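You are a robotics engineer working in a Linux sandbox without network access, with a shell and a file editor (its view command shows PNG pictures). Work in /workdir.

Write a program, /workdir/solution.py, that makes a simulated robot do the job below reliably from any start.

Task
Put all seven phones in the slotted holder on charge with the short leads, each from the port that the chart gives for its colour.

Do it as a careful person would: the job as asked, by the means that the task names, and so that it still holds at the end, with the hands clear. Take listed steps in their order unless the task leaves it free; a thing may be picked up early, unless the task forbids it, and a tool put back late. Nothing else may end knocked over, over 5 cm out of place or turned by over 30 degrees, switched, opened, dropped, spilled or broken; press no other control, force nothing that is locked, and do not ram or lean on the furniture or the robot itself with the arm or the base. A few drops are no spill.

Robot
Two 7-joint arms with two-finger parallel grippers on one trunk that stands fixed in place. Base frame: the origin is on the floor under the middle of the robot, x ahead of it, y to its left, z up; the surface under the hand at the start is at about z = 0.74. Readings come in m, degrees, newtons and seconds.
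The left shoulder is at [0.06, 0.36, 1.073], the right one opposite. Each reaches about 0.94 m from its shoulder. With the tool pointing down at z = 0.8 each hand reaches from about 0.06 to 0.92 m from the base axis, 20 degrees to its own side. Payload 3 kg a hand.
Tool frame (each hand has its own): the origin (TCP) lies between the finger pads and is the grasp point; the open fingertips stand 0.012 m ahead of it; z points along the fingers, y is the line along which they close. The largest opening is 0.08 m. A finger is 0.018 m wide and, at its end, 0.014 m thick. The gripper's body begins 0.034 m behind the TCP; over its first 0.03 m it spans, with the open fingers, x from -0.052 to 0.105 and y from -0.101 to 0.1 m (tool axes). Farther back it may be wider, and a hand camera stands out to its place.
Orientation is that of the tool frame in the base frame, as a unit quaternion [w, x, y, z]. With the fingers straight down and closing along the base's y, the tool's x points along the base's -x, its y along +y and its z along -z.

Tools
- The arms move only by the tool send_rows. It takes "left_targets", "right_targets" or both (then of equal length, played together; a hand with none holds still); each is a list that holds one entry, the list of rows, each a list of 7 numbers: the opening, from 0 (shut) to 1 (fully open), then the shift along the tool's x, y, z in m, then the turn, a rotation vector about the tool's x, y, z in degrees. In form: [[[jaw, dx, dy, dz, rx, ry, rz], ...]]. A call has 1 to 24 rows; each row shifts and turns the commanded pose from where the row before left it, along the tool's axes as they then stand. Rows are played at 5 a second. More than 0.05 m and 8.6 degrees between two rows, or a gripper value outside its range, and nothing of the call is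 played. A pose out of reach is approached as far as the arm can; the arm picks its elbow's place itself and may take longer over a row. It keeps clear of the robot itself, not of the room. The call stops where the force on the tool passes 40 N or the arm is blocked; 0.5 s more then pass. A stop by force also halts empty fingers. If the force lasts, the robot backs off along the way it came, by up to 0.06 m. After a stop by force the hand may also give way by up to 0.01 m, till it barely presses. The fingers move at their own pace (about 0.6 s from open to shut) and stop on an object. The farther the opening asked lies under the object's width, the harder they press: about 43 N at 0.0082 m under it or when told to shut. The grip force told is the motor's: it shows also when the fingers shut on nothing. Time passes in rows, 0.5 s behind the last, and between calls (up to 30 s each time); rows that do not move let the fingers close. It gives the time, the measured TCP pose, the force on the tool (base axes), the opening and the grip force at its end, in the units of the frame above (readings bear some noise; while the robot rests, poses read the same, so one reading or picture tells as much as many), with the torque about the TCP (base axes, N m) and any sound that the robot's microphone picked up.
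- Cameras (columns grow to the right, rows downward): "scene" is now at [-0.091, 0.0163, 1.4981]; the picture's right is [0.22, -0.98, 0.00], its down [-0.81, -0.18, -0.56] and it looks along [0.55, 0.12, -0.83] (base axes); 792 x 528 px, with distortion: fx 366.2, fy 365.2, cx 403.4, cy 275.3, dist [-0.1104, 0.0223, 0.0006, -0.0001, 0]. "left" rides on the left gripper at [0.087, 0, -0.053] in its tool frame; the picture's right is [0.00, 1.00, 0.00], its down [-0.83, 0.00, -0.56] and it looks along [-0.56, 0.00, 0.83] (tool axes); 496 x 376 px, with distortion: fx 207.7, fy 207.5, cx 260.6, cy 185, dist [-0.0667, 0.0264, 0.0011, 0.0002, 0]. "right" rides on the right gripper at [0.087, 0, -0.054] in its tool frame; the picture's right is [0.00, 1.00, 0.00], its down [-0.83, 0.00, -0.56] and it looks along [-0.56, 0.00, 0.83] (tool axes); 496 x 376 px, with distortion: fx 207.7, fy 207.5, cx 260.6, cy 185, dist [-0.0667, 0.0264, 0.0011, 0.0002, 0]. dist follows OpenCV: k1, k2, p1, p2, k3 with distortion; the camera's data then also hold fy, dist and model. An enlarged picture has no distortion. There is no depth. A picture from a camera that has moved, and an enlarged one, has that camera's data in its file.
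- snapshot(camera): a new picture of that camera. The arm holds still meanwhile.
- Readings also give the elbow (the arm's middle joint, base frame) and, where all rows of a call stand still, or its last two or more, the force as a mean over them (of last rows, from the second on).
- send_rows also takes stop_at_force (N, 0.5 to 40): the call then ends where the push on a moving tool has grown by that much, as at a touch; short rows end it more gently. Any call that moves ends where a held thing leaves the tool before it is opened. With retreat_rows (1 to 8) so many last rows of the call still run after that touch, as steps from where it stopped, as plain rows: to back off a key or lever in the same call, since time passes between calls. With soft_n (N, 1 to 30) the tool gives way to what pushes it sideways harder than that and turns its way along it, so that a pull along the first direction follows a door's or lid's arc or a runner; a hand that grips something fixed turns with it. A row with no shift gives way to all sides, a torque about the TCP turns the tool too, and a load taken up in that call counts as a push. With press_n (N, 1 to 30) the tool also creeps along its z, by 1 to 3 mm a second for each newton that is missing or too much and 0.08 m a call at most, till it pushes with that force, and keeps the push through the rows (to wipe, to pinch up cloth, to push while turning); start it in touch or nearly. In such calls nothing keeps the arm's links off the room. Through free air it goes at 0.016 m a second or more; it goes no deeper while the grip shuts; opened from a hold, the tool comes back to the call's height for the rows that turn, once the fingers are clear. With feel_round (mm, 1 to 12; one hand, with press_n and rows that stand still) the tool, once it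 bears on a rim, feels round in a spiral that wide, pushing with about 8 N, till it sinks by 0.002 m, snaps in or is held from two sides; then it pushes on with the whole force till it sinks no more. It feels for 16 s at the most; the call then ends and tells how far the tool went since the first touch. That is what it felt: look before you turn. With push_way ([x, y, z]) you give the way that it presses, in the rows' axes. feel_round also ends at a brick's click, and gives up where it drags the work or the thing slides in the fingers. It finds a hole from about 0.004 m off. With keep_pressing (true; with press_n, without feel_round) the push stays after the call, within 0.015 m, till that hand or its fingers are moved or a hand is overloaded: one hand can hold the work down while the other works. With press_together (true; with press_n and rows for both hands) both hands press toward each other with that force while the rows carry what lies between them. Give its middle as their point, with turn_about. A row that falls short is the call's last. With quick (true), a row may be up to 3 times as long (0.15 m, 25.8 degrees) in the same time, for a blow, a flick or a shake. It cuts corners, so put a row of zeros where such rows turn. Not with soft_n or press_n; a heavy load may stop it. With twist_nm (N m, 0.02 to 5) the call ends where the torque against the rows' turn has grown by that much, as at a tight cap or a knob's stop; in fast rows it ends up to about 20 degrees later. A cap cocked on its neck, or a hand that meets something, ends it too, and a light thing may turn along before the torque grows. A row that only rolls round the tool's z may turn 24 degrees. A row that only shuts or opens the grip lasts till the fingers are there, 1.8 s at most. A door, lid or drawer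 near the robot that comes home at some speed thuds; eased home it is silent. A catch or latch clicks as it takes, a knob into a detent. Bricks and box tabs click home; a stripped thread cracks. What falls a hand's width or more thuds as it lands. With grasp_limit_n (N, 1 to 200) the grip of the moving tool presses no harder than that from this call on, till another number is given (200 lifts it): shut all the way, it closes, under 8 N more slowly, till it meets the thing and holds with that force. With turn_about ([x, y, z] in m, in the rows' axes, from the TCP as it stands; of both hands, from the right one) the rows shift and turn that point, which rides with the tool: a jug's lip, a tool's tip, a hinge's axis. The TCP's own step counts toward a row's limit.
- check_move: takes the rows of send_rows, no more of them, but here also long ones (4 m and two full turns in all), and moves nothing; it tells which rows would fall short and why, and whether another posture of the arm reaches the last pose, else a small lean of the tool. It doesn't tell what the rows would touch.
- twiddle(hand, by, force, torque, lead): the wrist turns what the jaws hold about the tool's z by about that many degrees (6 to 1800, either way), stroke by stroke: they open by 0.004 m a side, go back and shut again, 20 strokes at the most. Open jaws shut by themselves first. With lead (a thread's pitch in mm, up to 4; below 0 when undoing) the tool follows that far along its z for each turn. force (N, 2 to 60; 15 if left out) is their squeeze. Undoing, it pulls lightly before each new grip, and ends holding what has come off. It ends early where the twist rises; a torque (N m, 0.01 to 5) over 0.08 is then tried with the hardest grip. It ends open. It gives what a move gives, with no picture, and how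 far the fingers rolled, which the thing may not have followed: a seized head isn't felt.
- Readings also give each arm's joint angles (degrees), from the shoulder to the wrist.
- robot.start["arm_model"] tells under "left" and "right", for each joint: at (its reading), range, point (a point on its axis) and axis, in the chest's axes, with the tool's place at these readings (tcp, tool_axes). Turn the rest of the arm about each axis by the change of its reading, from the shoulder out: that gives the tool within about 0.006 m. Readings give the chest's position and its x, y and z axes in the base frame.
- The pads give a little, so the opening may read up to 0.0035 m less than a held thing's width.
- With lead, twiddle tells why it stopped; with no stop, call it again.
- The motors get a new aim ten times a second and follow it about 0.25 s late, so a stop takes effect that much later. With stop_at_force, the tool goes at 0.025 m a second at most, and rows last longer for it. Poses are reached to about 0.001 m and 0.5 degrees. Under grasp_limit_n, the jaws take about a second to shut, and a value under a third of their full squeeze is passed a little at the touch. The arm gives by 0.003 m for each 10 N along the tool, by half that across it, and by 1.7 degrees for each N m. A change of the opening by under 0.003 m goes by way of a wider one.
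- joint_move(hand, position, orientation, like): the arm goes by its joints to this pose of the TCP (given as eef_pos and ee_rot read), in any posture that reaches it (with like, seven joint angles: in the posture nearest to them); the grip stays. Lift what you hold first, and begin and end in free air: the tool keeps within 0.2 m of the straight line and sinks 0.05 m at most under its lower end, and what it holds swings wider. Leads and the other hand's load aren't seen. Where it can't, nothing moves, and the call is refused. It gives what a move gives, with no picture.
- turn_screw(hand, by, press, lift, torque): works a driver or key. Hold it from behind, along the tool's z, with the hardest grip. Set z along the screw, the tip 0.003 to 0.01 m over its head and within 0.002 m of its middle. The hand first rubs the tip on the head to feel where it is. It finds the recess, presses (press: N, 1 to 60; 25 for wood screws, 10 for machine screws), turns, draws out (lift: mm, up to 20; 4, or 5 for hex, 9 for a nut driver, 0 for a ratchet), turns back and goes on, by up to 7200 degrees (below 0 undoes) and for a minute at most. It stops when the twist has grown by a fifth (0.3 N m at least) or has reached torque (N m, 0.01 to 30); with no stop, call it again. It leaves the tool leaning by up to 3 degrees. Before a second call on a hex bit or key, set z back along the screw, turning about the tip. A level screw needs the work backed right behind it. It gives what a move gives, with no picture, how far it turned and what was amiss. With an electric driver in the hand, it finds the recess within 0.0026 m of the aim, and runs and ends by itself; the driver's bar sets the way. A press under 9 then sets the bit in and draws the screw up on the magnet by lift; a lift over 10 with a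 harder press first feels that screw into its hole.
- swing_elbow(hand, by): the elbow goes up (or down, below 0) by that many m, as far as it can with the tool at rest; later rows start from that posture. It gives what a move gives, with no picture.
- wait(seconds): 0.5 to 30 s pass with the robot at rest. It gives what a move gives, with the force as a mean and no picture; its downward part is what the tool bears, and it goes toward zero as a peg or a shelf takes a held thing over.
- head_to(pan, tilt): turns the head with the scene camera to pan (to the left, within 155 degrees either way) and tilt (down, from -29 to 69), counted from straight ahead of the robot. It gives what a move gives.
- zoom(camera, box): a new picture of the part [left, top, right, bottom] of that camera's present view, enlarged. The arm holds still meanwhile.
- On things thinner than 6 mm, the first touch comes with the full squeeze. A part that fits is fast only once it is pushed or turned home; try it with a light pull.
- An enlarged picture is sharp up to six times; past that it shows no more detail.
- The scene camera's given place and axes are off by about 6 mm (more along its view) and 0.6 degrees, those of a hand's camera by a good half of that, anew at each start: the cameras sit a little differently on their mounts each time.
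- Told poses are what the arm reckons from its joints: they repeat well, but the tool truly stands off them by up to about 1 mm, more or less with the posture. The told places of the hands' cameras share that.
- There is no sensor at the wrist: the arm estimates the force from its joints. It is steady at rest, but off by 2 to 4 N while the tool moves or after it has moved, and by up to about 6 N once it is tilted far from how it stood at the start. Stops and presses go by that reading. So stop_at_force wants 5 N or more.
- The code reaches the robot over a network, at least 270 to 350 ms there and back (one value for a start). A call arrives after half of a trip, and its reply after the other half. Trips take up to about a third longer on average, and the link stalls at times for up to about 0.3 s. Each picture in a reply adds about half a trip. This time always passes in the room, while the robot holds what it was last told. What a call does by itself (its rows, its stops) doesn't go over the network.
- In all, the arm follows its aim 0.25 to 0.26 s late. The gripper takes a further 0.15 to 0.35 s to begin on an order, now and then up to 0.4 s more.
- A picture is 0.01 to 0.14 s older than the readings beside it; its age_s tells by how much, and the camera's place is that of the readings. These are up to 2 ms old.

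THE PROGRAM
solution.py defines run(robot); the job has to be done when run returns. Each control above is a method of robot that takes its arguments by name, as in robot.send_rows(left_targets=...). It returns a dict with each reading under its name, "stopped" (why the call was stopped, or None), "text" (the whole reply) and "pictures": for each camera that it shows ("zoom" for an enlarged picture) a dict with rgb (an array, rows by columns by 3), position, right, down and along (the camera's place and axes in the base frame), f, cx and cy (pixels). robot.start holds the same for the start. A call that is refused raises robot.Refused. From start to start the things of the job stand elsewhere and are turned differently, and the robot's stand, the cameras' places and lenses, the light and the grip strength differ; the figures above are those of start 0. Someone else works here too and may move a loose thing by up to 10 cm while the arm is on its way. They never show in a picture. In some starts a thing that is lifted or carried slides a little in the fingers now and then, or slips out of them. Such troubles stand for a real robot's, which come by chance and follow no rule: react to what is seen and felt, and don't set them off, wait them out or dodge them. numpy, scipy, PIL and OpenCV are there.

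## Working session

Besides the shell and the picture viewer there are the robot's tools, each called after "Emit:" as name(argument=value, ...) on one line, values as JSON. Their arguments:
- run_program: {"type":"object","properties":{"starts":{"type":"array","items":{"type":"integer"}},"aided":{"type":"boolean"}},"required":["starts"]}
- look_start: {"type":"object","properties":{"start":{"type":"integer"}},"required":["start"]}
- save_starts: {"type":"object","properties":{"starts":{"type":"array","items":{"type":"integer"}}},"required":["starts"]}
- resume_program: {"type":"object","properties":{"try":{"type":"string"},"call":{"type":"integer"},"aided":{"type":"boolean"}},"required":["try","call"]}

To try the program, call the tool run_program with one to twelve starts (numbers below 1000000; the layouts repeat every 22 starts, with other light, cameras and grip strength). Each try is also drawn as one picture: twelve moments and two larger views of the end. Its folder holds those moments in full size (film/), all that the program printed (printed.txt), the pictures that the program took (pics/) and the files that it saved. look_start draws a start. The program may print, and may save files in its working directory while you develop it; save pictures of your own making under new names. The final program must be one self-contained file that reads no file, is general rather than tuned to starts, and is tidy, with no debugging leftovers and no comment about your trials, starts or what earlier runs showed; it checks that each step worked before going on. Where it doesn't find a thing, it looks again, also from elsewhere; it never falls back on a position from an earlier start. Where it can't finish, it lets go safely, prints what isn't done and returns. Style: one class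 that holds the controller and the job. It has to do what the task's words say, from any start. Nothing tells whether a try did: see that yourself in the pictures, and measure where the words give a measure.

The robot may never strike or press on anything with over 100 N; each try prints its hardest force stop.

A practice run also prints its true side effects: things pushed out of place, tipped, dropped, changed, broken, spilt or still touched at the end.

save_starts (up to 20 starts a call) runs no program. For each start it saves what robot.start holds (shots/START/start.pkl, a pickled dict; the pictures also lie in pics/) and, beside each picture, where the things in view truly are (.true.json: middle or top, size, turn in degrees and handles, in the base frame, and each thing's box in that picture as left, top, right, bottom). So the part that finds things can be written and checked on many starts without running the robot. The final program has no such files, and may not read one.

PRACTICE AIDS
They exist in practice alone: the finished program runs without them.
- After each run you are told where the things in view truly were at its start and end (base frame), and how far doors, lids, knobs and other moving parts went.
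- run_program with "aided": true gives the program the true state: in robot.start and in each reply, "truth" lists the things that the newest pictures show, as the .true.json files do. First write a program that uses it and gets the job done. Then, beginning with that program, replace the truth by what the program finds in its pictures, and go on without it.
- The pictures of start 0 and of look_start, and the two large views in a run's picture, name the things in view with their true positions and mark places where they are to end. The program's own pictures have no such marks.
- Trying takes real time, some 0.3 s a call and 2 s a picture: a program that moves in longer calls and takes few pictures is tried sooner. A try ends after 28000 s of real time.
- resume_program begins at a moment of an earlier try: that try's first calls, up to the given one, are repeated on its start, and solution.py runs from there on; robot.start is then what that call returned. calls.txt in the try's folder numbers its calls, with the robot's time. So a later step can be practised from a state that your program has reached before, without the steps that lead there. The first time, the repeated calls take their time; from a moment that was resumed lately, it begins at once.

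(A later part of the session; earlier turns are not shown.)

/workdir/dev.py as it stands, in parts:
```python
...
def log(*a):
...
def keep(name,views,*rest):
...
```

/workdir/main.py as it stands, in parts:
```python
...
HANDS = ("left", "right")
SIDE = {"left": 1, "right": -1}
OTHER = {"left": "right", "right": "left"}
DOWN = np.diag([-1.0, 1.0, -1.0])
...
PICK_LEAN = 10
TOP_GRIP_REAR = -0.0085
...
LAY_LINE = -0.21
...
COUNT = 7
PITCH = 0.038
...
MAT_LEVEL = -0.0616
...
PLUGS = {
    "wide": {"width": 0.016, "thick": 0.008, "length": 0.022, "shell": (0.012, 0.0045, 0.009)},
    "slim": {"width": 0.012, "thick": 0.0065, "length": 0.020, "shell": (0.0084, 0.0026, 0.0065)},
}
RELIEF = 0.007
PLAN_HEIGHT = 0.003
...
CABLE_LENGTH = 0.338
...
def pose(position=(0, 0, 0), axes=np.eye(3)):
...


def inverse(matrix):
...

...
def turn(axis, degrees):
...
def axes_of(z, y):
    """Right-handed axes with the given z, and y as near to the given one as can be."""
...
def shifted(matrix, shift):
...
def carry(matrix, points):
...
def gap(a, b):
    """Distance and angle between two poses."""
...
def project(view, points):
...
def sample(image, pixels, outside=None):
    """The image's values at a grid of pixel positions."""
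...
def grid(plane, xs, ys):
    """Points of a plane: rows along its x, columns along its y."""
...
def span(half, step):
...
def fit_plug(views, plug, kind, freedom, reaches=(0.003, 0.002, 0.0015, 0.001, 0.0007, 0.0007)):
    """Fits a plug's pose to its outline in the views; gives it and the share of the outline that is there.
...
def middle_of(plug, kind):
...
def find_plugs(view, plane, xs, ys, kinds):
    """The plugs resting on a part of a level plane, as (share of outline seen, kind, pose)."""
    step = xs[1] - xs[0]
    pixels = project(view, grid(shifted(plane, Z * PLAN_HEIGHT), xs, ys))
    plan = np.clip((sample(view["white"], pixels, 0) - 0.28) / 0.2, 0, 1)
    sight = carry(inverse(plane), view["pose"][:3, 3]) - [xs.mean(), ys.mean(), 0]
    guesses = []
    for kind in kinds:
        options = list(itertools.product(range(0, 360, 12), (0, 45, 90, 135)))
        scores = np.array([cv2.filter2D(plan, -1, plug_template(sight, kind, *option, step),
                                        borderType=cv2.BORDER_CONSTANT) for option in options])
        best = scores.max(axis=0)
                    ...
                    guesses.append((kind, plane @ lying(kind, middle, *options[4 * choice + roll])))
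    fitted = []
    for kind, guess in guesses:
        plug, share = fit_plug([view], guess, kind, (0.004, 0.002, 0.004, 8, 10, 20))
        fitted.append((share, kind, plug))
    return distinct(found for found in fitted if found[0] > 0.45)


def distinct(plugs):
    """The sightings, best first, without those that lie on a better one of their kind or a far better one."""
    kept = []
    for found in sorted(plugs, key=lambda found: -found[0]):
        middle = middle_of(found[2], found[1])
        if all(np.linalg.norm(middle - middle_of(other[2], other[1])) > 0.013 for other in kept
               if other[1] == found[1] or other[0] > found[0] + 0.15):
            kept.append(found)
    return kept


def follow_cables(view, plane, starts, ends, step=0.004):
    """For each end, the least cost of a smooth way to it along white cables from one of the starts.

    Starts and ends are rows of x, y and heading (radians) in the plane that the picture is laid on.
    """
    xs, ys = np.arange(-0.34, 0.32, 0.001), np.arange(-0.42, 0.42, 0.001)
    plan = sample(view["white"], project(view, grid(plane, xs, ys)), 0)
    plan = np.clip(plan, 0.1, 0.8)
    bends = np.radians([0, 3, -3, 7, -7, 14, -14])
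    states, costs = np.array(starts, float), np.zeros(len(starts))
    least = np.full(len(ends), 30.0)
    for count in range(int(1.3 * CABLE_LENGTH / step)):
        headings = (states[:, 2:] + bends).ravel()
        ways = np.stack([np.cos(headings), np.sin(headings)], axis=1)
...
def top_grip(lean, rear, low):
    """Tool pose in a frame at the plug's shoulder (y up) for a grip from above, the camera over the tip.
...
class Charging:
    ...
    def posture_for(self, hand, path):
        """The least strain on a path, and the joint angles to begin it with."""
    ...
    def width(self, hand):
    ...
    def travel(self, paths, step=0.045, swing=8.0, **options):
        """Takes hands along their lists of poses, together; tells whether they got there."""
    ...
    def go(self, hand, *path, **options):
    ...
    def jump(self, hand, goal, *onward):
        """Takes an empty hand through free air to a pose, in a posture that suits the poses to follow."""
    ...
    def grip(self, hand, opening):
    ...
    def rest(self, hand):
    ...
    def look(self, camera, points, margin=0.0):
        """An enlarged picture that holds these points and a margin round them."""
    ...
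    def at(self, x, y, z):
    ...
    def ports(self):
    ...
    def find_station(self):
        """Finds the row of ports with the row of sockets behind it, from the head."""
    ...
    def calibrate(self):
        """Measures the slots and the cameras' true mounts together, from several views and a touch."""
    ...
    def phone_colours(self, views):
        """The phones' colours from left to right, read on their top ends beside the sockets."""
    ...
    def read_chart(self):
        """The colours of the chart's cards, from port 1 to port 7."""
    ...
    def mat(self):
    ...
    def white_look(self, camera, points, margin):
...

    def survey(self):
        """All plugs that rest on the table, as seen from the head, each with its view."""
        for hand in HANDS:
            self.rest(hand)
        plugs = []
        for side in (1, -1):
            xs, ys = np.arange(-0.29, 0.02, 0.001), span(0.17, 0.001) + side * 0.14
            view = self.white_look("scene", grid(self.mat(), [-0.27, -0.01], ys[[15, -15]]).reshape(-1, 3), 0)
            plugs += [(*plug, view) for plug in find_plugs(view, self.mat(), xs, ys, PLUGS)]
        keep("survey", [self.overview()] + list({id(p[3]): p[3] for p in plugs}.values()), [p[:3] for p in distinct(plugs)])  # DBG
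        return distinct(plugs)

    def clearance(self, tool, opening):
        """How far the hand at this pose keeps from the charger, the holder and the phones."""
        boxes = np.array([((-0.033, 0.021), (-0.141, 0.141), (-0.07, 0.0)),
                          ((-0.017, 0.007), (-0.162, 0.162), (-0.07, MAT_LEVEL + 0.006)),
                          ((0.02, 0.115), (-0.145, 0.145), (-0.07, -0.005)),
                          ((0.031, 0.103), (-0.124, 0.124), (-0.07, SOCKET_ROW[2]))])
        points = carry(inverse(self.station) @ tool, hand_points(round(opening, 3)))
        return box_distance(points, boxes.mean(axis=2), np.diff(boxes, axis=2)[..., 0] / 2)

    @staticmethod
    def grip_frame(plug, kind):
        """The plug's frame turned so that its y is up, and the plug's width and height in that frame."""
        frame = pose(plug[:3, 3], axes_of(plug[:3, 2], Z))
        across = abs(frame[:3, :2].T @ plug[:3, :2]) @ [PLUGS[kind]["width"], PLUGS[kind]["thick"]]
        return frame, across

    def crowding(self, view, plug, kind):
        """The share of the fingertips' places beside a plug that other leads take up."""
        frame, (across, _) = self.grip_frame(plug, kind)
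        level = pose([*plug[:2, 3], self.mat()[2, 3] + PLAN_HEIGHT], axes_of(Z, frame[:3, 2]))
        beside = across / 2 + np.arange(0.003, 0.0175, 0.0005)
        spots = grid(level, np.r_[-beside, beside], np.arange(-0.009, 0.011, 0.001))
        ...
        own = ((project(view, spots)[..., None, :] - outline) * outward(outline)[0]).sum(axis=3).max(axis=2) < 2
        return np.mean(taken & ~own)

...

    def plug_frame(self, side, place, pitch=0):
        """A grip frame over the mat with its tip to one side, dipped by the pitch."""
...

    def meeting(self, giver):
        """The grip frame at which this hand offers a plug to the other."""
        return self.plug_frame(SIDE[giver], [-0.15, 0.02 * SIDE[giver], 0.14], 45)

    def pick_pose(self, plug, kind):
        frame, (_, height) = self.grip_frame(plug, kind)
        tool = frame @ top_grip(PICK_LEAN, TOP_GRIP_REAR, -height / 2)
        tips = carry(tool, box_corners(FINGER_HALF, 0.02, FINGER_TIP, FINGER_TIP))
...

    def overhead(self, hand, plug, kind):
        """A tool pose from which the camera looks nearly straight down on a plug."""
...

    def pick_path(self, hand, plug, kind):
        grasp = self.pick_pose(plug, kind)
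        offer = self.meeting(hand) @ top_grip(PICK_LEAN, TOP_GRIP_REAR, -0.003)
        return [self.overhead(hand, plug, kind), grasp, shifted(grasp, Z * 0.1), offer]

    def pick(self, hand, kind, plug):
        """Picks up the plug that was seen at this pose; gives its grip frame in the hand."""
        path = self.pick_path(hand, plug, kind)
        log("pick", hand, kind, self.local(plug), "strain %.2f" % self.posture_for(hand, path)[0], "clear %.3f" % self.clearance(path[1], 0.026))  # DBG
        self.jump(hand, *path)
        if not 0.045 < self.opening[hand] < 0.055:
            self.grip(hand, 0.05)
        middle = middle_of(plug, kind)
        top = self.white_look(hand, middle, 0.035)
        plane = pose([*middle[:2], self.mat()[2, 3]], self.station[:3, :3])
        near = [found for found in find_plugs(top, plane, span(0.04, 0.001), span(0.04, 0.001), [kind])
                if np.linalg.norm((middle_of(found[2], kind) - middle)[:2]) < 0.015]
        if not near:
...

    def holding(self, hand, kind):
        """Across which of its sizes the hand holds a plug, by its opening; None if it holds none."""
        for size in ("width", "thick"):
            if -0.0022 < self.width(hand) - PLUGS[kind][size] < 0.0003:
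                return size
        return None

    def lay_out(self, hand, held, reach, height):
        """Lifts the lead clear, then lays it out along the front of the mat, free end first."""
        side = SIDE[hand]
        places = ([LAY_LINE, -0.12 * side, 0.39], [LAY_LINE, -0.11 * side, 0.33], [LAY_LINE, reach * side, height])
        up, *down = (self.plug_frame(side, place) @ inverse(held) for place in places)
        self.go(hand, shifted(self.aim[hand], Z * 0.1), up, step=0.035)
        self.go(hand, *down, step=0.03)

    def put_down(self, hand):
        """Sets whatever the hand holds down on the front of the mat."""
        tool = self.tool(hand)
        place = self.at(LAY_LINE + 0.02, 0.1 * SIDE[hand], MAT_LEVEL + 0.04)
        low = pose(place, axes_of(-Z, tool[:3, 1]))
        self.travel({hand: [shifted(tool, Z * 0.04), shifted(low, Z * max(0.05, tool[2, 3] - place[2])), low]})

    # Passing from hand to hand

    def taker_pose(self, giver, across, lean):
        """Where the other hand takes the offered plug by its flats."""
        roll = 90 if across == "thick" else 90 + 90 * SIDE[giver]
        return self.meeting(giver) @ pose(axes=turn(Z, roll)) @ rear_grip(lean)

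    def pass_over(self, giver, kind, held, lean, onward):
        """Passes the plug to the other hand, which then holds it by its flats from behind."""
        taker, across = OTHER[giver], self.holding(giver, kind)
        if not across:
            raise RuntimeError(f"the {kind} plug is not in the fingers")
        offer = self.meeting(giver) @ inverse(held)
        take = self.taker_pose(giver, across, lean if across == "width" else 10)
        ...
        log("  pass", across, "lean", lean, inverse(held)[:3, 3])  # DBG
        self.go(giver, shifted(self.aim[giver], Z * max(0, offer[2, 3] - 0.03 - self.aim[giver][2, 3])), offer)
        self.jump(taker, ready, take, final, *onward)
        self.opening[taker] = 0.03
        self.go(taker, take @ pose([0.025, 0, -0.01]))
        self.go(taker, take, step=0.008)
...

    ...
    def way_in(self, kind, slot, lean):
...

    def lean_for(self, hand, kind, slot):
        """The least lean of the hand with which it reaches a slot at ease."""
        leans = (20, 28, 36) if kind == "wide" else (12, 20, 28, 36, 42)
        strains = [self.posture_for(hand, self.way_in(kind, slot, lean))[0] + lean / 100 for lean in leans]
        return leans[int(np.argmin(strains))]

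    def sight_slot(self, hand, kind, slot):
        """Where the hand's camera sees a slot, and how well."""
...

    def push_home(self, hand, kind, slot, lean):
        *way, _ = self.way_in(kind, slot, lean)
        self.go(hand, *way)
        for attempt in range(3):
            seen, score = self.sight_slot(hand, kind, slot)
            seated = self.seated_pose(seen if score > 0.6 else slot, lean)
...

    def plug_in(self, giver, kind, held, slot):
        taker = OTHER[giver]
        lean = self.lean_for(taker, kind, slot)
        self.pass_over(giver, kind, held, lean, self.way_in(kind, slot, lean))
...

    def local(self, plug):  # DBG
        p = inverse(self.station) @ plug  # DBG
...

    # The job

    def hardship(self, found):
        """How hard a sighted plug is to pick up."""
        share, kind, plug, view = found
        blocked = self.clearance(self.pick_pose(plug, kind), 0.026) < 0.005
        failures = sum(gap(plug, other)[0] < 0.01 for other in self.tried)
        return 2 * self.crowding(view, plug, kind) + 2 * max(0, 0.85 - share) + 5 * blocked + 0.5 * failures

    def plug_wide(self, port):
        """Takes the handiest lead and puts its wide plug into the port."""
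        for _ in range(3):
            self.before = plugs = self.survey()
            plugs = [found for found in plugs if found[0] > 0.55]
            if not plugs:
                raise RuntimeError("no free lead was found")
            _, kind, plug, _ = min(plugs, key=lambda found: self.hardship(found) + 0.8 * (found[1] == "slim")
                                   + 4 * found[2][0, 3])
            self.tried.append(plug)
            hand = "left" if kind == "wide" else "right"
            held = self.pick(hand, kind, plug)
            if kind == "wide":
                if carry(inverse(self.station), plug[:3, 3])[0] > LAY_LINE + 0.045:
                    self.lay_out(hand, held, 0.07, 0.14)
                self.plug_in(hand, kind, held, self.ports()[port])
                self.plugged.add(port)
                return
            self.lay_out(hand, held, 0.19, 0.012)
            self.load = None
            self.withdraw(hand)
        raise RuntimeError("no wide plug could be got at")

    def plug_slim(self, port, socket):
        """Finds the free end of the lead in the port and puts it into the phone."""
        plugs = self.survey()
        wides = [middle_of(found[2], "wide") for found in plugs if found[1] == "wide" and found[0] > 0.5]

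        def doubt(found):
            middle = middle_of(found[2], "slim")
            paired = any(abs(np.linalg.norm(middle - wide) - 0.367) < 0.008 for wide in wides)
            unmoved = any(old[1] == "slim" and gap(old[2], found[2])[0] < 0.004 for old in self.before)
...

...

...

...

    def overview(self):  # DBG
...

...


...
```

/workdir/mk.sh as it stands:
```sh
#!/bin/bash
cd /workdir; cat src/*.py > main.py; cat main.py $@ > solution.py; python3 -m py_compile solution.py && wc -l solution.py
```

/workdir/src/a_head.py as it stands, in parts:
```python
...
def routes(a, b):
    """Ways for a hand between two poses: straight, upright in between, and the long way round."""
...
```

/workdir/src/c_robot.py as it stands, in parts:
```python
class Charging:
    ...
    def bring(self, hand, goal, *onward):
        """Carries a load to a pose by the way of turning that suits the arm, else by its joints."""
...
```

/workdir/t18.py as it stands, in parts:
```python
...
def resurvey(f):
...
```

View /workdir/viz/a.png

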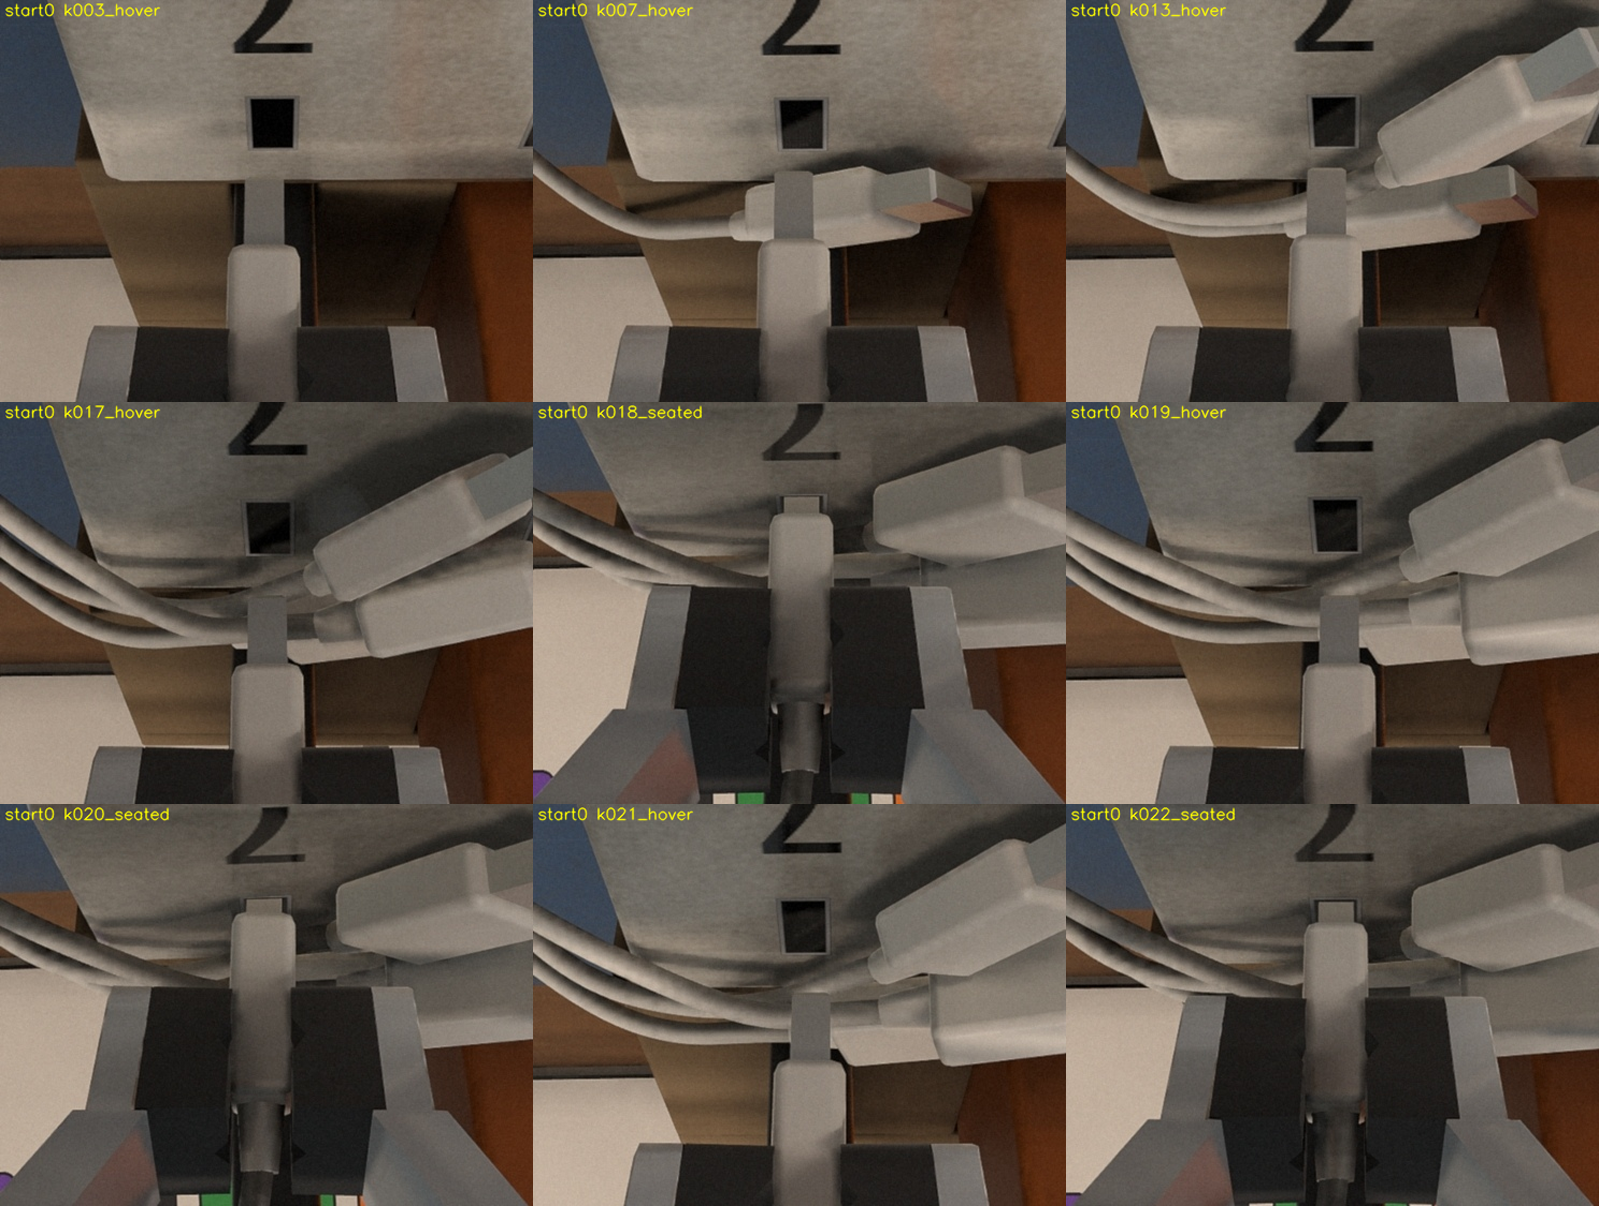

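```bash
cd /workdir && python3 - <<'EOF'
def sub(path, old, new, count=1):
    s=open(path).read()
    assert old in s, (path, old[:60])
    open(path,'w').write(s.replace(old,new,count))
def block(path, start, end, new):
    s=open(path).read(); a=s.index(start); b=s.index(end,a) if end else len(s)
    open(path,'w').write(s[:a]+new+s[b:])
p='src/b_plug.py'
block(p,'    fitted = []\n    for kind, guess in guesses','def follow_cables','''    fitted = []
    for kind, guess in guesses:
        plug, share = fit_plug([view], guess, kind, (0.004, 0.002, 0.004, 8, 10, 20))
        fitted.append((share, kind, plug))
    for _, kind, plug in distinct(found for found in fitted if 0.5 < found[0] < 0.85):
        plug, share = fit_plug([view], plug @ pose(-Z * PLUGS[kind]["length"], turn(Y, 180)), kind,
                               (0.004, 0.002, 0.004, 8, 10, 20))
        fitted.append((share, kind, plug))
    return distinct(found for found in fitted if found[0] > 0.45)


def distinct(plugs):
    """The sightings, best first, without those that lie on a better like one or on a far better one."""
    kept = []
    for found in sorted(plugs, key=lambda found: -found[0]):
        share, kind, plug = found[:3]
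        rivals = [other for other in kept
                  if other[0] > share + 0.2 or other[1] == kind and other[2][:3, 2] @ plug[:3, 2] > 0.5]
        if all(np.linalg.norm(middle_of(plug, kind) - middle_of(other[2], other[1])) > 0.013 for other in rivals):
            kept.append(found)
    return kept


def cable_end(plane, plug, kind, outwards):
    """Where a plug's cable begins in a plane, and its heading towards the plug or away from it."""
    plug = inverse(plane) @ plug
    x, y, _ = carry(plug, -Z * (PLUGS[kind]["length"] + RELIEF + 0.002))
    return x, y, np.arctan2(plug[1, 2], plug[0, 2]) + np.pi * outwards


''')
sub(p,'''    least = np.full(len(ends), 30.0)
    for count in range(int(1.3 * CABLE_LENGTH / step)):''','''    ends, least = np.array(ends), np.full(len(ends), 30.0)
    for count in range(int(1.3 * CABLE_LENGTH / step) if len(starts) else 0):''')

p='src/e_leads.py'
block(p,'    def survey(self):','    def clearance','''    def survey(self):
        """All plugs that rest on the table, as seen from the head, each with its view."""
        for hand in HANDS:
            self.rest(hand)
        corners = [self.at(x, y, z) for x, z in ((-0.27, MAT_LEVEL), (0.07, 0.14)) for y in (-0.26, 0.26)]
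        self.overview = self.white_look("scene", corners, 0)
        plugs = []
        for side in (1, -1):
            xs, ys = np.arange(-0.29, 0.02, 0.001), span(0.17, 0.001) + side * 0.14
            view = self.white_look("scene", grid(self.mat(), [-0.27, -0.01], ys[[15, -15]]).reshape(-1, 3), 0)
            plugs += [(*plug, view) for plug in find_plugs(view, self.mat(), xs, ys, PLUGS)]
        keep("survey", [self.overview] + list({id(p[3]): p[3] for p in plugs}.values()), [p[:3] for p in distinct(plugs)])  # DBG
        return distinct(plugs)

    def free_ends(self, plugs, port):
        """The slim plugs with the doubt that each ends the lead in the port, the likeliest first."""
        plane = shifted(self.mat(), Z * PLAN_HEIGHT)
        slims = [found for found in plugs if found[1] == "slim"
                 and np.linalg.norm(found[2][:3, 3] - self.ports()[port]) < CABLE_LENGTH]
        if not slims:
            return []
        eye, arch = carry(inverse(plane), [self.overview["pose"][:3, 3], self.ports()[port] + Z * 0.05])
        x, y, _ = eye + (arch - eye) * eye[2] / (eye[2] - arch[2])
        at_port = list(itertools.product(x + span(0.02, 0.004), y + span(0.02, 0.004), np.radians(range(0, 360, 15))))
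        at_wides = [cable_end(plane, found[2], "wide", True) for found in plugs if found[1] == "wide" and found[0] > 0.7]
        ends = [cable_end(plane, found[2], "slim", False) for found in slims]
        from_port, from_wide = (follow_cables(self.overview, plane, starts, ends) for starts in (at_port, at_wides))
        doubts = from_port - np.minimum(from_wide, 6) + 6 * (1 - np.array([found[0] for found in slims]))
        log("  ends", ["%.1f=%.1f/%.1f/%.2f %s" % (doubts[i], from_port[i], from_wide[i], slims[i][0], self.local(slims[i][2])) for i in np.argsort(doubts)[:3]])  # DBG
        return [(doubts[index], slims[index][2]) for index in np.argsort(doubts)]

''')
sub(p,'beside = across / 2 + np.arange(0.003, 0.0175, 0.0005)','beside = across / 2 + np.arange(0.001, 0.0175, 0.0005)')
sub(p,'''        """The share of the fingertips' places beside a plug that other leads take up."""''','''        """How much other leads take up of the fingertips' places beside a plug, 0 to 1."""''')
sub(p,'        return np.mean(taken & ~own)','        return min(1.0, 8 * np.mean(taken & ~own))')
block(p,'    def plug_frame','    def pick_pose','''    def meeting(self, giver):
        """The grip frame at which this hand offers a plug to the other."""
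        side = SIDE[giver]
        tip = turn(Z, 25 * side) @ turn(X, -40 * side) @ Y * side
        return self.mat() @ pose([-0.14, -0.4 * self.station[1, 3], 0.17], axes_of(tip, Z) @ turn(Z, 25 * side))

''')
block(p,'    def pick_path','    def pick(self','''    def pick_path(self, hand, plug, kind):
        grasp = self.pick_pose(plug, kind)
        return [self.overhead(hand, plug, kind), grasp, shifted(grasp, Z * 0.1)]

    def pick_strain(self, hand, plug, kind):
        """How awkward it is for a hand to pick a plug and offer it, and the way that it would take."""
        path = self.pick_path(hand, plug, kind)
        offer = self.meeting(hand) @ top_grip(PICK_LEAN, TOP_GRIP_REAR, -0.003)
        best = (np.inf, None)
        for index, route in enumerate(routes(path[-1], offer)):
            strain = self.posture_for(hand, path + route)[0] + 0.1 * index
            best = min(best, (strain, path + route), key=lambda option: option[0])
            if strain < 0.7:
                break
        return best

''')
sub(p,'''        path = self.pick_path(hand, plug, kind)
        log("pick", hand, kind, self.local(plug), "strain %.2f" % self.posture_for(hand, path)[0], "clear %.3f" % self.clearance(path[1], 0.026))  # DBG
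        self.jump(hand, *path)''','''        self.tried.append(plug)
        strain, path = self.pick_strain(hand, plug, kind)
        log("pick", hand, kind, self.local(plug), "strain %.2f" % strain, len(path), "clear %.3f" % self.clearance(path[1], 0.026))  # DBG
        self.jump(hand, *(path if strain < 1 else path[:3]))''')
sub(p,'''                if np.linalg.norm((middle_of(found[2], kind) - middle)[:2]) < 0.015]''','''                if np.linalg.norm((middle_of(found[2], kind) - middle)[:2]) < 0.012
                and found[2][:3, 2] @ plug[:3, 2] > 0.7]''')
block(p,'    def holding','    # Passing','''    def holding(self, hand, kind):
        """Across which of its sizes the hand holds a plug, by its opening; None if it holds none."""
        size, opening = PLUGS[kind], self.width(hand)
        if not size["thick"] - 0.0016 < opening < np.hypot(size["width"], size["thick"]) - 0.0003:
            return None
        if opening < size["thick"] + 0.0005:
            return "thick"
        return "width" if opening > size["width"] - 0.0022 else None

    def lay_out(self, hand, axes, reach, height):
        """Lifts the held lead clear, then lays it out along the front of the mat, free end first."""
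        side = SIDE[hand]
        x = min(carry(inverse(self.station), self.aim[hand][:3, 3])[0], -0.1)
        places = ([x, -0.1 * side, 0.39], [LAY_LINE, -0.12 * side, 0.39], [LAY_LINE, -0.11 * side, 0.33],
                  [LAY_LINE, reach * side, height])
        up, *down = (self.mat() @ pose(place, axes) for place in places)
        self.go(hand, shifted(self.aim[hand], Z * 0.1), step=0.035)
        self.bring(hand, up, *down)
        self.go(hand, *down, step=0.03)

    @staticmethod
    def laying_axes(hand):
        """Tool axes in which a plug that is held from above points to the hand's own side."""
        return axes_of(Y * SIDE[hand], Z) @ top_grip(PICK_LEAN, 0, 0)[:3, :3]

    def put_down(self, hand, y):
        """Sets whatever the hand holds down on the front of the mat."""
        tool = self.tool(hand)
        low = pose(self.at(LAY_LINE + 0.02, y, MAT_LEVEL + 0.015), axes_of(-Z, tool[:3, 1]))
        self.travel({hand: [shifted(tool, Z * 0.04)]})
        self.bring(hand, shifted(low, Z * max(0.06, self.aim[hand][2, 3] - low[2, 3] - 0.04)), low)
        self.go(hand, shifted(low, Z * 0.035))
        self.travel({hand: [low]}, step=0.005, stop_at_force=6)

''')
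sub(p,'''        self.go(giver, shifted(self.aim[giver], Z * max(0, offer[2, 3] - 0.03 - self.aim[giver][2, 3])), offer)
''','''        if self.aim[giver][2, 3] < offer[2, 3] - 0.06:
            self.go(giver, shifted(self.aim[giver], Z * (offer[2, 3] - 0.05 - self.aim[giver][2, 3])))
        self.bring(giver, offer)
''')
sub(p,'''        self.opening[taker] = 0.03
        self.go(taker, take @ pose([0.025, 0, -0.01]))''','''        if not self.holding(giver, kind):
            raise RuntimeError(f"the {kind} plug slipped out")
        self.opening[taker] = 0.03
        self.go(taker, take @ pose([0.025, 0, -0.01]))''')
block(p,'    def lean_for','    def sight_slot','''    def lean_for(self, hand, kind, slot):
        """The strain with which a hand reaches a slot, and the lean of the hand that suits it best."""
        leans = (20, 28, 36) if kind == "wide" else (12, 20, 28, 36, 42)
        return min((self.posture_for(hand, self.way_in(kind, slot, lean))[0] + lean / 100, lean) for lean in leans)

''')
sub(p,'''        *way, _ = self.way_in(kind, slot, lean)
        self.go(hand, *way)
''','''        *way, _ = self.way_in(kind, slot, lean)
        self.bring(hand, *way)
        self.go(hand, *way[1:])
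''')
sub(p,'lean = self.lean_for(taker, kind, slot)','_, lean = self.lean_for(taker, kind, slot)')
sub(p,'''    def local(self, plug):''','''    def take_out(self, kind, slot):
        """Pulls a plug out and lays its lead on the mat."""
        (_, lean), hand = min((self.lean_for(hand, kind, slot), hand) for hand in HANDS)
        *way, seated = self.way_in(kind, slot, lean)
        log("take out", kind, hand)  # DBG
        self.jump(hand, shifted(way[0], Z * 0.03), seated)
        self.opening[hand] = 0.022
        self.go(hand, shifted(seated, self.station[:3, :3] @ [-0.05, 0, 0.006]))
        self.travel({hand: [shifted(seated, Z * 0.003), seated]}, step=0.005, stop_at_force=10)
        self.grip(hand, 0)
        if self.holding(hand, kind) != "thick":
            raise RuntimeError(f"the {kind} plug could not be gripped in its slot")
        self.load = hand
        self.go(hand, way[2], step=0.005)
        self.go(hand, way[1], way[0], step=0.02)
        self.lay_out(hand, DOWN, 0.15, 0.04)
        self.load = None
        self.withdraw(hand)

    def slot_open(self, slot):
        """Whether the head sees the dark hole of a slot, with no plug in it."""
        view = self.look("scene", slot, 0.03)
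        grey = view["rgb"].mean(axis=2, dtype=np.float32)
        hole = sample(grey, project(view, grid(pose(slot, self.station[:3, :3]), span(0.003, 0.0005), span(0.001, 0.0005))))
        return np.percentile(hole, 30) < 0.3 * np.percentile(grey, 90)

    def local(self, plug):''')
block(p,'    # The job',None,'''    # The job

    def hardship(self, found):
        """How hard a sighted plug is to pick up."""
        share, kind, plug, view = found
        blocked = self.clearance(self.pick_pose(plug, kind), 0.026) < 0.005
        failures = sum(gap(plug, other)[0] < 0.01 for other in self.tried)
        depth = carry(inverse(self.station), plug[:3, 3])[0] - LAY_LINE
        return (0.6 * self.crowding(view, plug, kind) + 5 * max(0, 0.85 - share) + 5 * blocked
                + 0.5 * failures + 0.8 * (kind == "slim") + 4 * depth)

    def best_giver(self, plug, kind, slot):
        """The hand that should pick a plug, so that the other one can put it into the slot."""
        usual = "left" if kind == "wide" else "right"

        def strain(hand):
            return max(self.pick_strain(hand, plug, kind)[0], self.lean_for(OTHER[hand], kind, slot)[0] - 0.2)
        own = strain(usual)
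        return usual if own < 0.7 or own < strain(OTHER[usual]) + 0.1 else OTHER[usual]

    def plug_wide(self, port):
        """Takes the handiest lead and puts its wide plug into the port."""
        for _ in range(3):
            plugs = [found for found in self.survey() if found[0] > 0.55]
            if not plugs:
                raise RuntimeError("no free lead was found")
            plugs.sort(key=self.hardship)
            log("  hard", ["%.2f %s %.2f c%.2f %s" % (self.hardship(p), p[1], p[0], self.crowding(p[3], p[2], p[1]), self.local(p[2])[:16]) for p in plugs[:3]])  # DBG
            _, kind, plug, _ = plugs[0]
            if kind == "wide":
                hand = self.best_giver(plug, kind, self.ports()[port])
                held = self.pick(hand, kind, plug)
                if carry(inverse(self.station), plug[:3, 3])[0] > LAY_LINE + 0.045:
                    self.lay_out(hand, self.laying_axes(hand), 0.07, 0.14)
                self.plug_in(hand, kind, held, self.ports()[port])
                return
            self.pick("right", kind, plug)
            self.lay_out("right", self.laying_axes("right"), 0.19, 0.014)
            self.load = None
            self.withdraw("right")
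        raise RuntimeError("no wide plug could be got at")

    def plug_slim(self, port):
        """Finds the free end of the lead in the port and puts it into the phone; tells if it was found."""
        ends = self.free_ends(self.survey(), port)
        if not ends or ends[0][0] > 3:
            return False
        plug = ends[0][1]
        if self.clearance(self.pick_pose(plug, "slim"), 0.02) < 0.004:
            return False
        hand = self.best_giver(plug, "slim", self.targets[port])
        self.plug_in(hand, "slim", self.pick(hand, "slim", plug), self.targets[port])
        return True

    def withdraw(self, hand):
        """Opens the fingers a little and draws the hand back and up."""
        self.aim[hand] = self.tool(hand)
        if self.opening[hand] < 0.016:
            self.grip(hand, self.width(hand) + 0.01)
        if self.aim[hand][2, 3] < 1.0:
            back = self.aim[hand] @ pose([0, 0, -0.05])
            self.travel({hand: [back, shifted(back, [0, 0.03 * SIDE[hand], 0.07])]})

    def recover(self, y):
        """After a failed step: sets down what is held, this far to the left, and clears the hands."""
        carrier, self.load = self.load, None
        for hand in sorted(HANDS, key=lambda hand: hand == carrier):
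            self.aim[hand] = self.tool(hand)
            if hand == carrier and self.width(hand) > 0.003:
                self.put_down(hand, y)
            self.withdraw(hand)
            self.rest(hand)

    def connect(self, port):
        """Links a port with its phone, whatever is in the two slots now; tells whether that worked."""
        slots = {"wide": self.ports()[port], "slim": self.targets[port]}
        for _ in range(10):
            y = 0.12
            try:
                for hand in HANDS:
                    self.rest(hand)
                filled = [kind for kind, slot in slots.items() if not self.slot_open(slot)]
                log("PORT", port + 1, filled)  # DBG
                if len(filled) == 2:
                    return True
                if not filled:
                    self.plug_wide(port)
                    continue
                y = (COUNT // 2 - port) * PITCH - 0.05
                if filled == ["slim"] or not self.plug_slim(port):
                    self.take_out(filled[0], slots[filled[0]])
            except RuntimeError as trouble:
                log("TROUBLE", trouble)  # DBG
                keep("trouble", [self.look(h, self.tool(h)[:3, 3], 0.05) for h in HANDS] + [self.wide_look()])  # DBG
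                self.recover(y)
        return False

    def wide_look(self):  # DBG
        return self.look("scene", [self.at(x, y, z) for x, z in ((-0.27, -0.06), (0.07, 0.2)) for y in (-0.25, 0.25)])  # DBG

    def run(self):
        for hand in HANDS:
            self.rest(hand)
        self.find_station()
        phones = self.phone_colours(self.calibrate())
        self.targets = [self.sockets[phones.index(colour)] for colour in self.read_chart()]
        log(self.station[:3, 3], "yaw %.2f" % np.degrees(self.station[1, 0]), [self.correction[c][:3] * 1000 for c in self.correction])  # DBG
        for port in range(COUNT - 1, -1, -1):
            if not self.connect(port):
                print(f"Not done: port {port + 1}")
                break
        self.recover(0)
        keep("end", [self.wide_look()])  # DBG
''')
EOF
./mk.sh dev.py && cat > t19.py <<'EOF'
from dv import *
import main, time
from t18 import resurvey
main.log=lambda *a: print(*a)
main.keep=lambda *a: 0
for f,port in (('012_start2/k005',6),('012_start13/k005',6),('012_start3/k005',6),('012_start3/k013',5),('012_start3/k021',4),('012_start3/k029',3),('012_start10/k005',6),('012_start10/k013',5)):
    t=time.time(); d,c,P=resurvey(glob.glob('runs/'+f+'*')[0]); c.overview=d['views'][0]; t1=time.time()
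    print(f,len(P),'%.1fs'%(t1-t)); E=c.free_ends(P,port)
    for sock in (0,6):
        t=time.time(); print('    giver',c.best_giver(E[0][1],'slim',c.sockets[sock]),[('%.2f %d'%(lambda s:(s[0],len(s[1])))(c.pick_strain(h,E[0][1],'slim')),'%.2f %d'%c.lean_for(OTHER[h],'slim',c.sockets[sock])) for h in HANDS],'%.1fs'%(time.time()-t))
    W=sorted([p for p in P if p[0]>.55],key=c.hardship)
    print("    hard", ["%.2f %s %.2f c%.2f %s" % (c.hardship(p), p[1], p[0], c.crowding(p[3], p[2], p[1]), c.local(p[2])[:16]) for p in W[:4]])
    v=d['views'][0]; c.look=lambda *a: v
    print('    open',''.join('o' if c.slot_open(s) else 'X' for s in c.ports()),''.join('o' if c.slot_open(s) else 'X' for s in c.sockets))
EOF
python3 t19.py
```

```text
1378 solution.py
012_start2/k005 27 5.4s
  ends ['-2.1=2.8/7.0/0.81 [-207 -178 6.0] head 170 pitch -0 roll -39', '11.0=11.1/0.8/0.88 [-160 -217 2.8] head -88 pitch -2 roll 1', '12.5=11.9/0.5/0.82 [-104 -231 2.9] head -87 pitch -1 roll 0']
    giver left [('0.50 6', '0.24 12'), ('0.99 4', '0.24 12')] 0.6s
    giver left [('0.50 6', '0.24 12'), ('0.99 4', '0.34 20')] 0.6s
    hard ['-0.04 wide 0.89 c0.01 [-220 151 4.6] h', '0.30 wide 0.90 c0.00 [-136 217 4.1] h', '0.45 wide 0.91 c0.00 [-97 223 4.5] he', '0.53 wide 0.92 c0.55 [-161 172 4.1] h']
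    open ooooooX ooooooo
012_start13/k005 25 5.3s
  ends ['0.1=4.8/7.2/0.79 [-218 -186 6.9] head 173 pitch -0 roll -36', '11.7=12.3/0.7/0.97 [-164 -228 3.3] head -88 pitch -2 roll 0', '19.8=23.8/20.7/0.66 [-107 -202 6.4] head 95 pitch 1 roll -45']
    giver right [('0.46 4', '1.24 42'), ('0.45 4', '0.29 12')] 0.3s
    giver right [('0.46 4', '0.31 12'), ('0.45 4', '0.46 28')] 0.2s
    hard ['-0.09 wide 0.96 c0.00 [-233 193 4.2] h', '0.28 wide 0.95 c0.00 [-140 230 3.6] h', '0.38 wide 0.81 c0.00 [-168 -229 8.1] ', '0.49 wide 0.80 c0.54 [-234 -198 4.7] ']
    open ooooooX ooooooo
012_start3/k005 21 4.8s
  ends ['-1.8=4.0/6.2/0.96 [-237 -216 3.7] head 179 pitch -0 roll -2', '13.0=12.1/0.7/0.73 [-188 -241 3.2] head -94 pitch 0 roll -1', '24.8=26.8/3.1/0.82 [-60 -226 4.7] head -86 pitch -2 roll 45']
    giver left [('0.41 6', '0.27 12'), ('0.98 4', '0.25 12')] 0.6s
    giver left [('0.41 6', '0.25 12'), ('0.98 4', '0.36 20')] 0.5s
    hard ['0.05 wide 0.93 c0.00 [-198 216 4.0] h', '0.20 wide 0.93 c0.00 [-159 218 4.0] h', '0.22 wide 0.87 c0.07 [-166 148 3.7] h', '0.55 wide 0.90 c0.00 [-74 228 3.9] he']
    open ooooooX ooooooo
012_start3/k013 20 4.7s
  ends ['-2.3=2.7/6.4/0.84 [-210 -180 3.6] head 176 pitch -0 roll -3', '6.6=8.3/2.6/0.85 [-59 -226 3.3] head -87 pitch -1 roll 0', '7.8=8.3/1.1/0.90 [-188 -242 3.3] head -94 pitch 1 roll -1']
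    giver left [('0.59 4', '0.27 12'), ('0.83 4', '0.25 12')] 0.6s
    giver left [('0.59 4', '0.25 12'), ('0.83 4', '0.36 20')] 0.6s
    hard ['0.20 wide 0.93 c0.00 [-160 218 4.7] h', '0.21 wide 0.87 c0.06 [-166 148 3.8] h', '0.48 wide 0.77 c0.00 [-192 -242 9.0] ', '0.55 wide 0.90 c0.00 [-74 228 3.9] he']
    open oooooXX ooooXoo
012_start3/k021 17 4.6s
  ends ['-2.7=2.7/6.4/0.90 [-191 -240 3.4] head -155 pitch 1 roll -0', '4.0=5.8/2.8/0.85 [-59 -226 3.3] head -87 pitch -1 roll 0', '6.3=7.9/3.0/0.77 [-103 -232 2.9] head -87 pitch -1 roll 0']
    giver left [('0.50 6', '0.27 12'), ('0.85 4', '0.25 12')] 0.7s
    giver left [('0.50 6', '0.25 12'), ('0.85 4', '0.36 20')] 0.6s
    hard ['0.55 wide 0.90 c0.00 [-74 228 3.9] he', '0.68 wide 0.77 c0.00 [-138 -189 8.9] ', '0.79 wide 0.70 c0.00 [-195 -239 8.4] ', '0.88 slim 0.90 c0.00 [-191 -240 3.4] ']
    open ooooXXX ooooXoX
012_start3/k029 13 4.6s
  ends ['1.2=3.6/4.4/0.68 [-191 -240 3.3] head -156 pitch 0 roll -0', '6.8=6.9/0.8/0.87 [-59 -226 3.3] head -87 pitch -1 roll 0', '9.4=8.7/0.7/0.78 [-103 -232 2.9] head -87 pitch -1 roll 0']
    giver left [('0.49 6', '0.27 12'), ('0.86 4', '0.25 12')] 0.7s
    giver left [('0.49 6', '0.25 12'), ('0.86 4', '0.36 20')] 0.7s
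    hard ['0.63 wide 0.74 c0.00 [-187 -238 4.2] ', '1.03 wide 0.74 c0.07 [-105 -234 8.4] ', '1.11 wide 0.93 c1.00 [-84 163 3.9] he', '1.40 slim 0.87 c0.00 [-59 -226 3.3] h']
    open oooXXXX ooXoXoX
012_start10/k005 29 5.7s
  ends ['-2.5=2.9/30.0/0.89 [-241 -222 3.7] head 180 pitch 0 roll -0', '4.4=8.3/12.5/0.65 [-110 -197 3.4] head 93 pitch 2 roll -1', '19.6=22.4/6.1/0.46 [-5 -237 5.9] head -1 pitch 0 roll 46']
    giver right [('2.00 4', '0.56 28'), ('0.68 4', '0.30 12')] 0.3s
    giver right [('2.00 4', '0.29 12'), ('0.68 4', '0.86 42')] 0.4s
    hard ['0.05 wide 0.89 c0.00 [-198 226 4.6] h', '0.22 wide 0.90 c0.00 [-156 221 3.9] h', '0.36 wide 0.83 c0.15 [-164 163 4.8] h', '0.50 wide 0.87 c0.00 [-85 217 3.6] he']
    open ooooooX ooooooo
012_start10/k013 24 5.7s
  ends ['-1.4=4.4/6.2/0.96 [-195 -174 7.5] head 175 pitch -0 roll -36', '4.8=8.9/13.1/0.68 [-135 -149 3.9] head 95 pitch 1 roll -0', '4.9=8.7/13.0/0.64 [-85 -153 3.3] head 93 pitch 2 roll -1']
    giver right [('2.00 4', '0.56 28'), ('0.50 4', '0.30 12')] 0.3s
    giver right [('2.00 4', '0.29 12'), ('0.50 4', '0.86 42')] 0.4s
    hard ['0.22 wide 0.91 c0.00 [-156 221 4.1] h', '0.42 wide 0.82 c0.17 [-164 163 4.8] h', '0.50 wide 0.88 c0.00 [-85 217 3.5] he', '0.83 wide 0.89 c0.72 [-110 173 3.5] h']
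    open oooooXX ooooXoo
```

```bash
cd /workdir && python3 - <<'EOF'
def sub(path, old, new, count=1):
    s=open(path).read()
    assert old in s, (path, old[:60])
    open(path,'w').write(s.replace(old,new,count))
p='src/b_plug.py'
sub(p,'''def distinct(plugs):
    """The sightings, best first, without those that lie on a better like one or on a far better one."""''','''def distinct(plugs, lead=0.2):
    """The sightings, best first, without those that lie on a better like one or on one better by the lead."""''')
sub(p,'if other[0] > share + 0.2 or','if other[0] > share + lead or')
p='src/e_leads.py'
sub(p,'plugs = [found for found in self.survey() if found[0] > 0.55]','plugs = [found for found in distinct(self.survey(), 0) if found[0] > 0.55]')
sub(p,'''        depth = carry(inverse(self.station), plug[:3, 3])[0] - LAY_LINE
        return (0.6 * self.crowding(view, plug, kind) + 5 * max(0, 0.85 - share) + 5 * blocked
                + 0.5 * failures + 0.8 * (kind == "slim") + 4 * depth)''','''        x, y, _ = carry(inverse(self.station), plug[:3, 3])
        return (0.6 * self.crowding(view, plug, kind) + 5 * max(0, 0.85 - share) + 5 * blocked
                + 0.5 * failures + max(0.9 * (kind == "slim"), 0.6 * (y < 0)) + 4 * (x - LAY_LINE))''')
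sub(p,'ends[0][0] > 3:','ends[0][0] > 2.5:')
EOF
./mk.sh dev.py
```

```text
1378 solution.py
```

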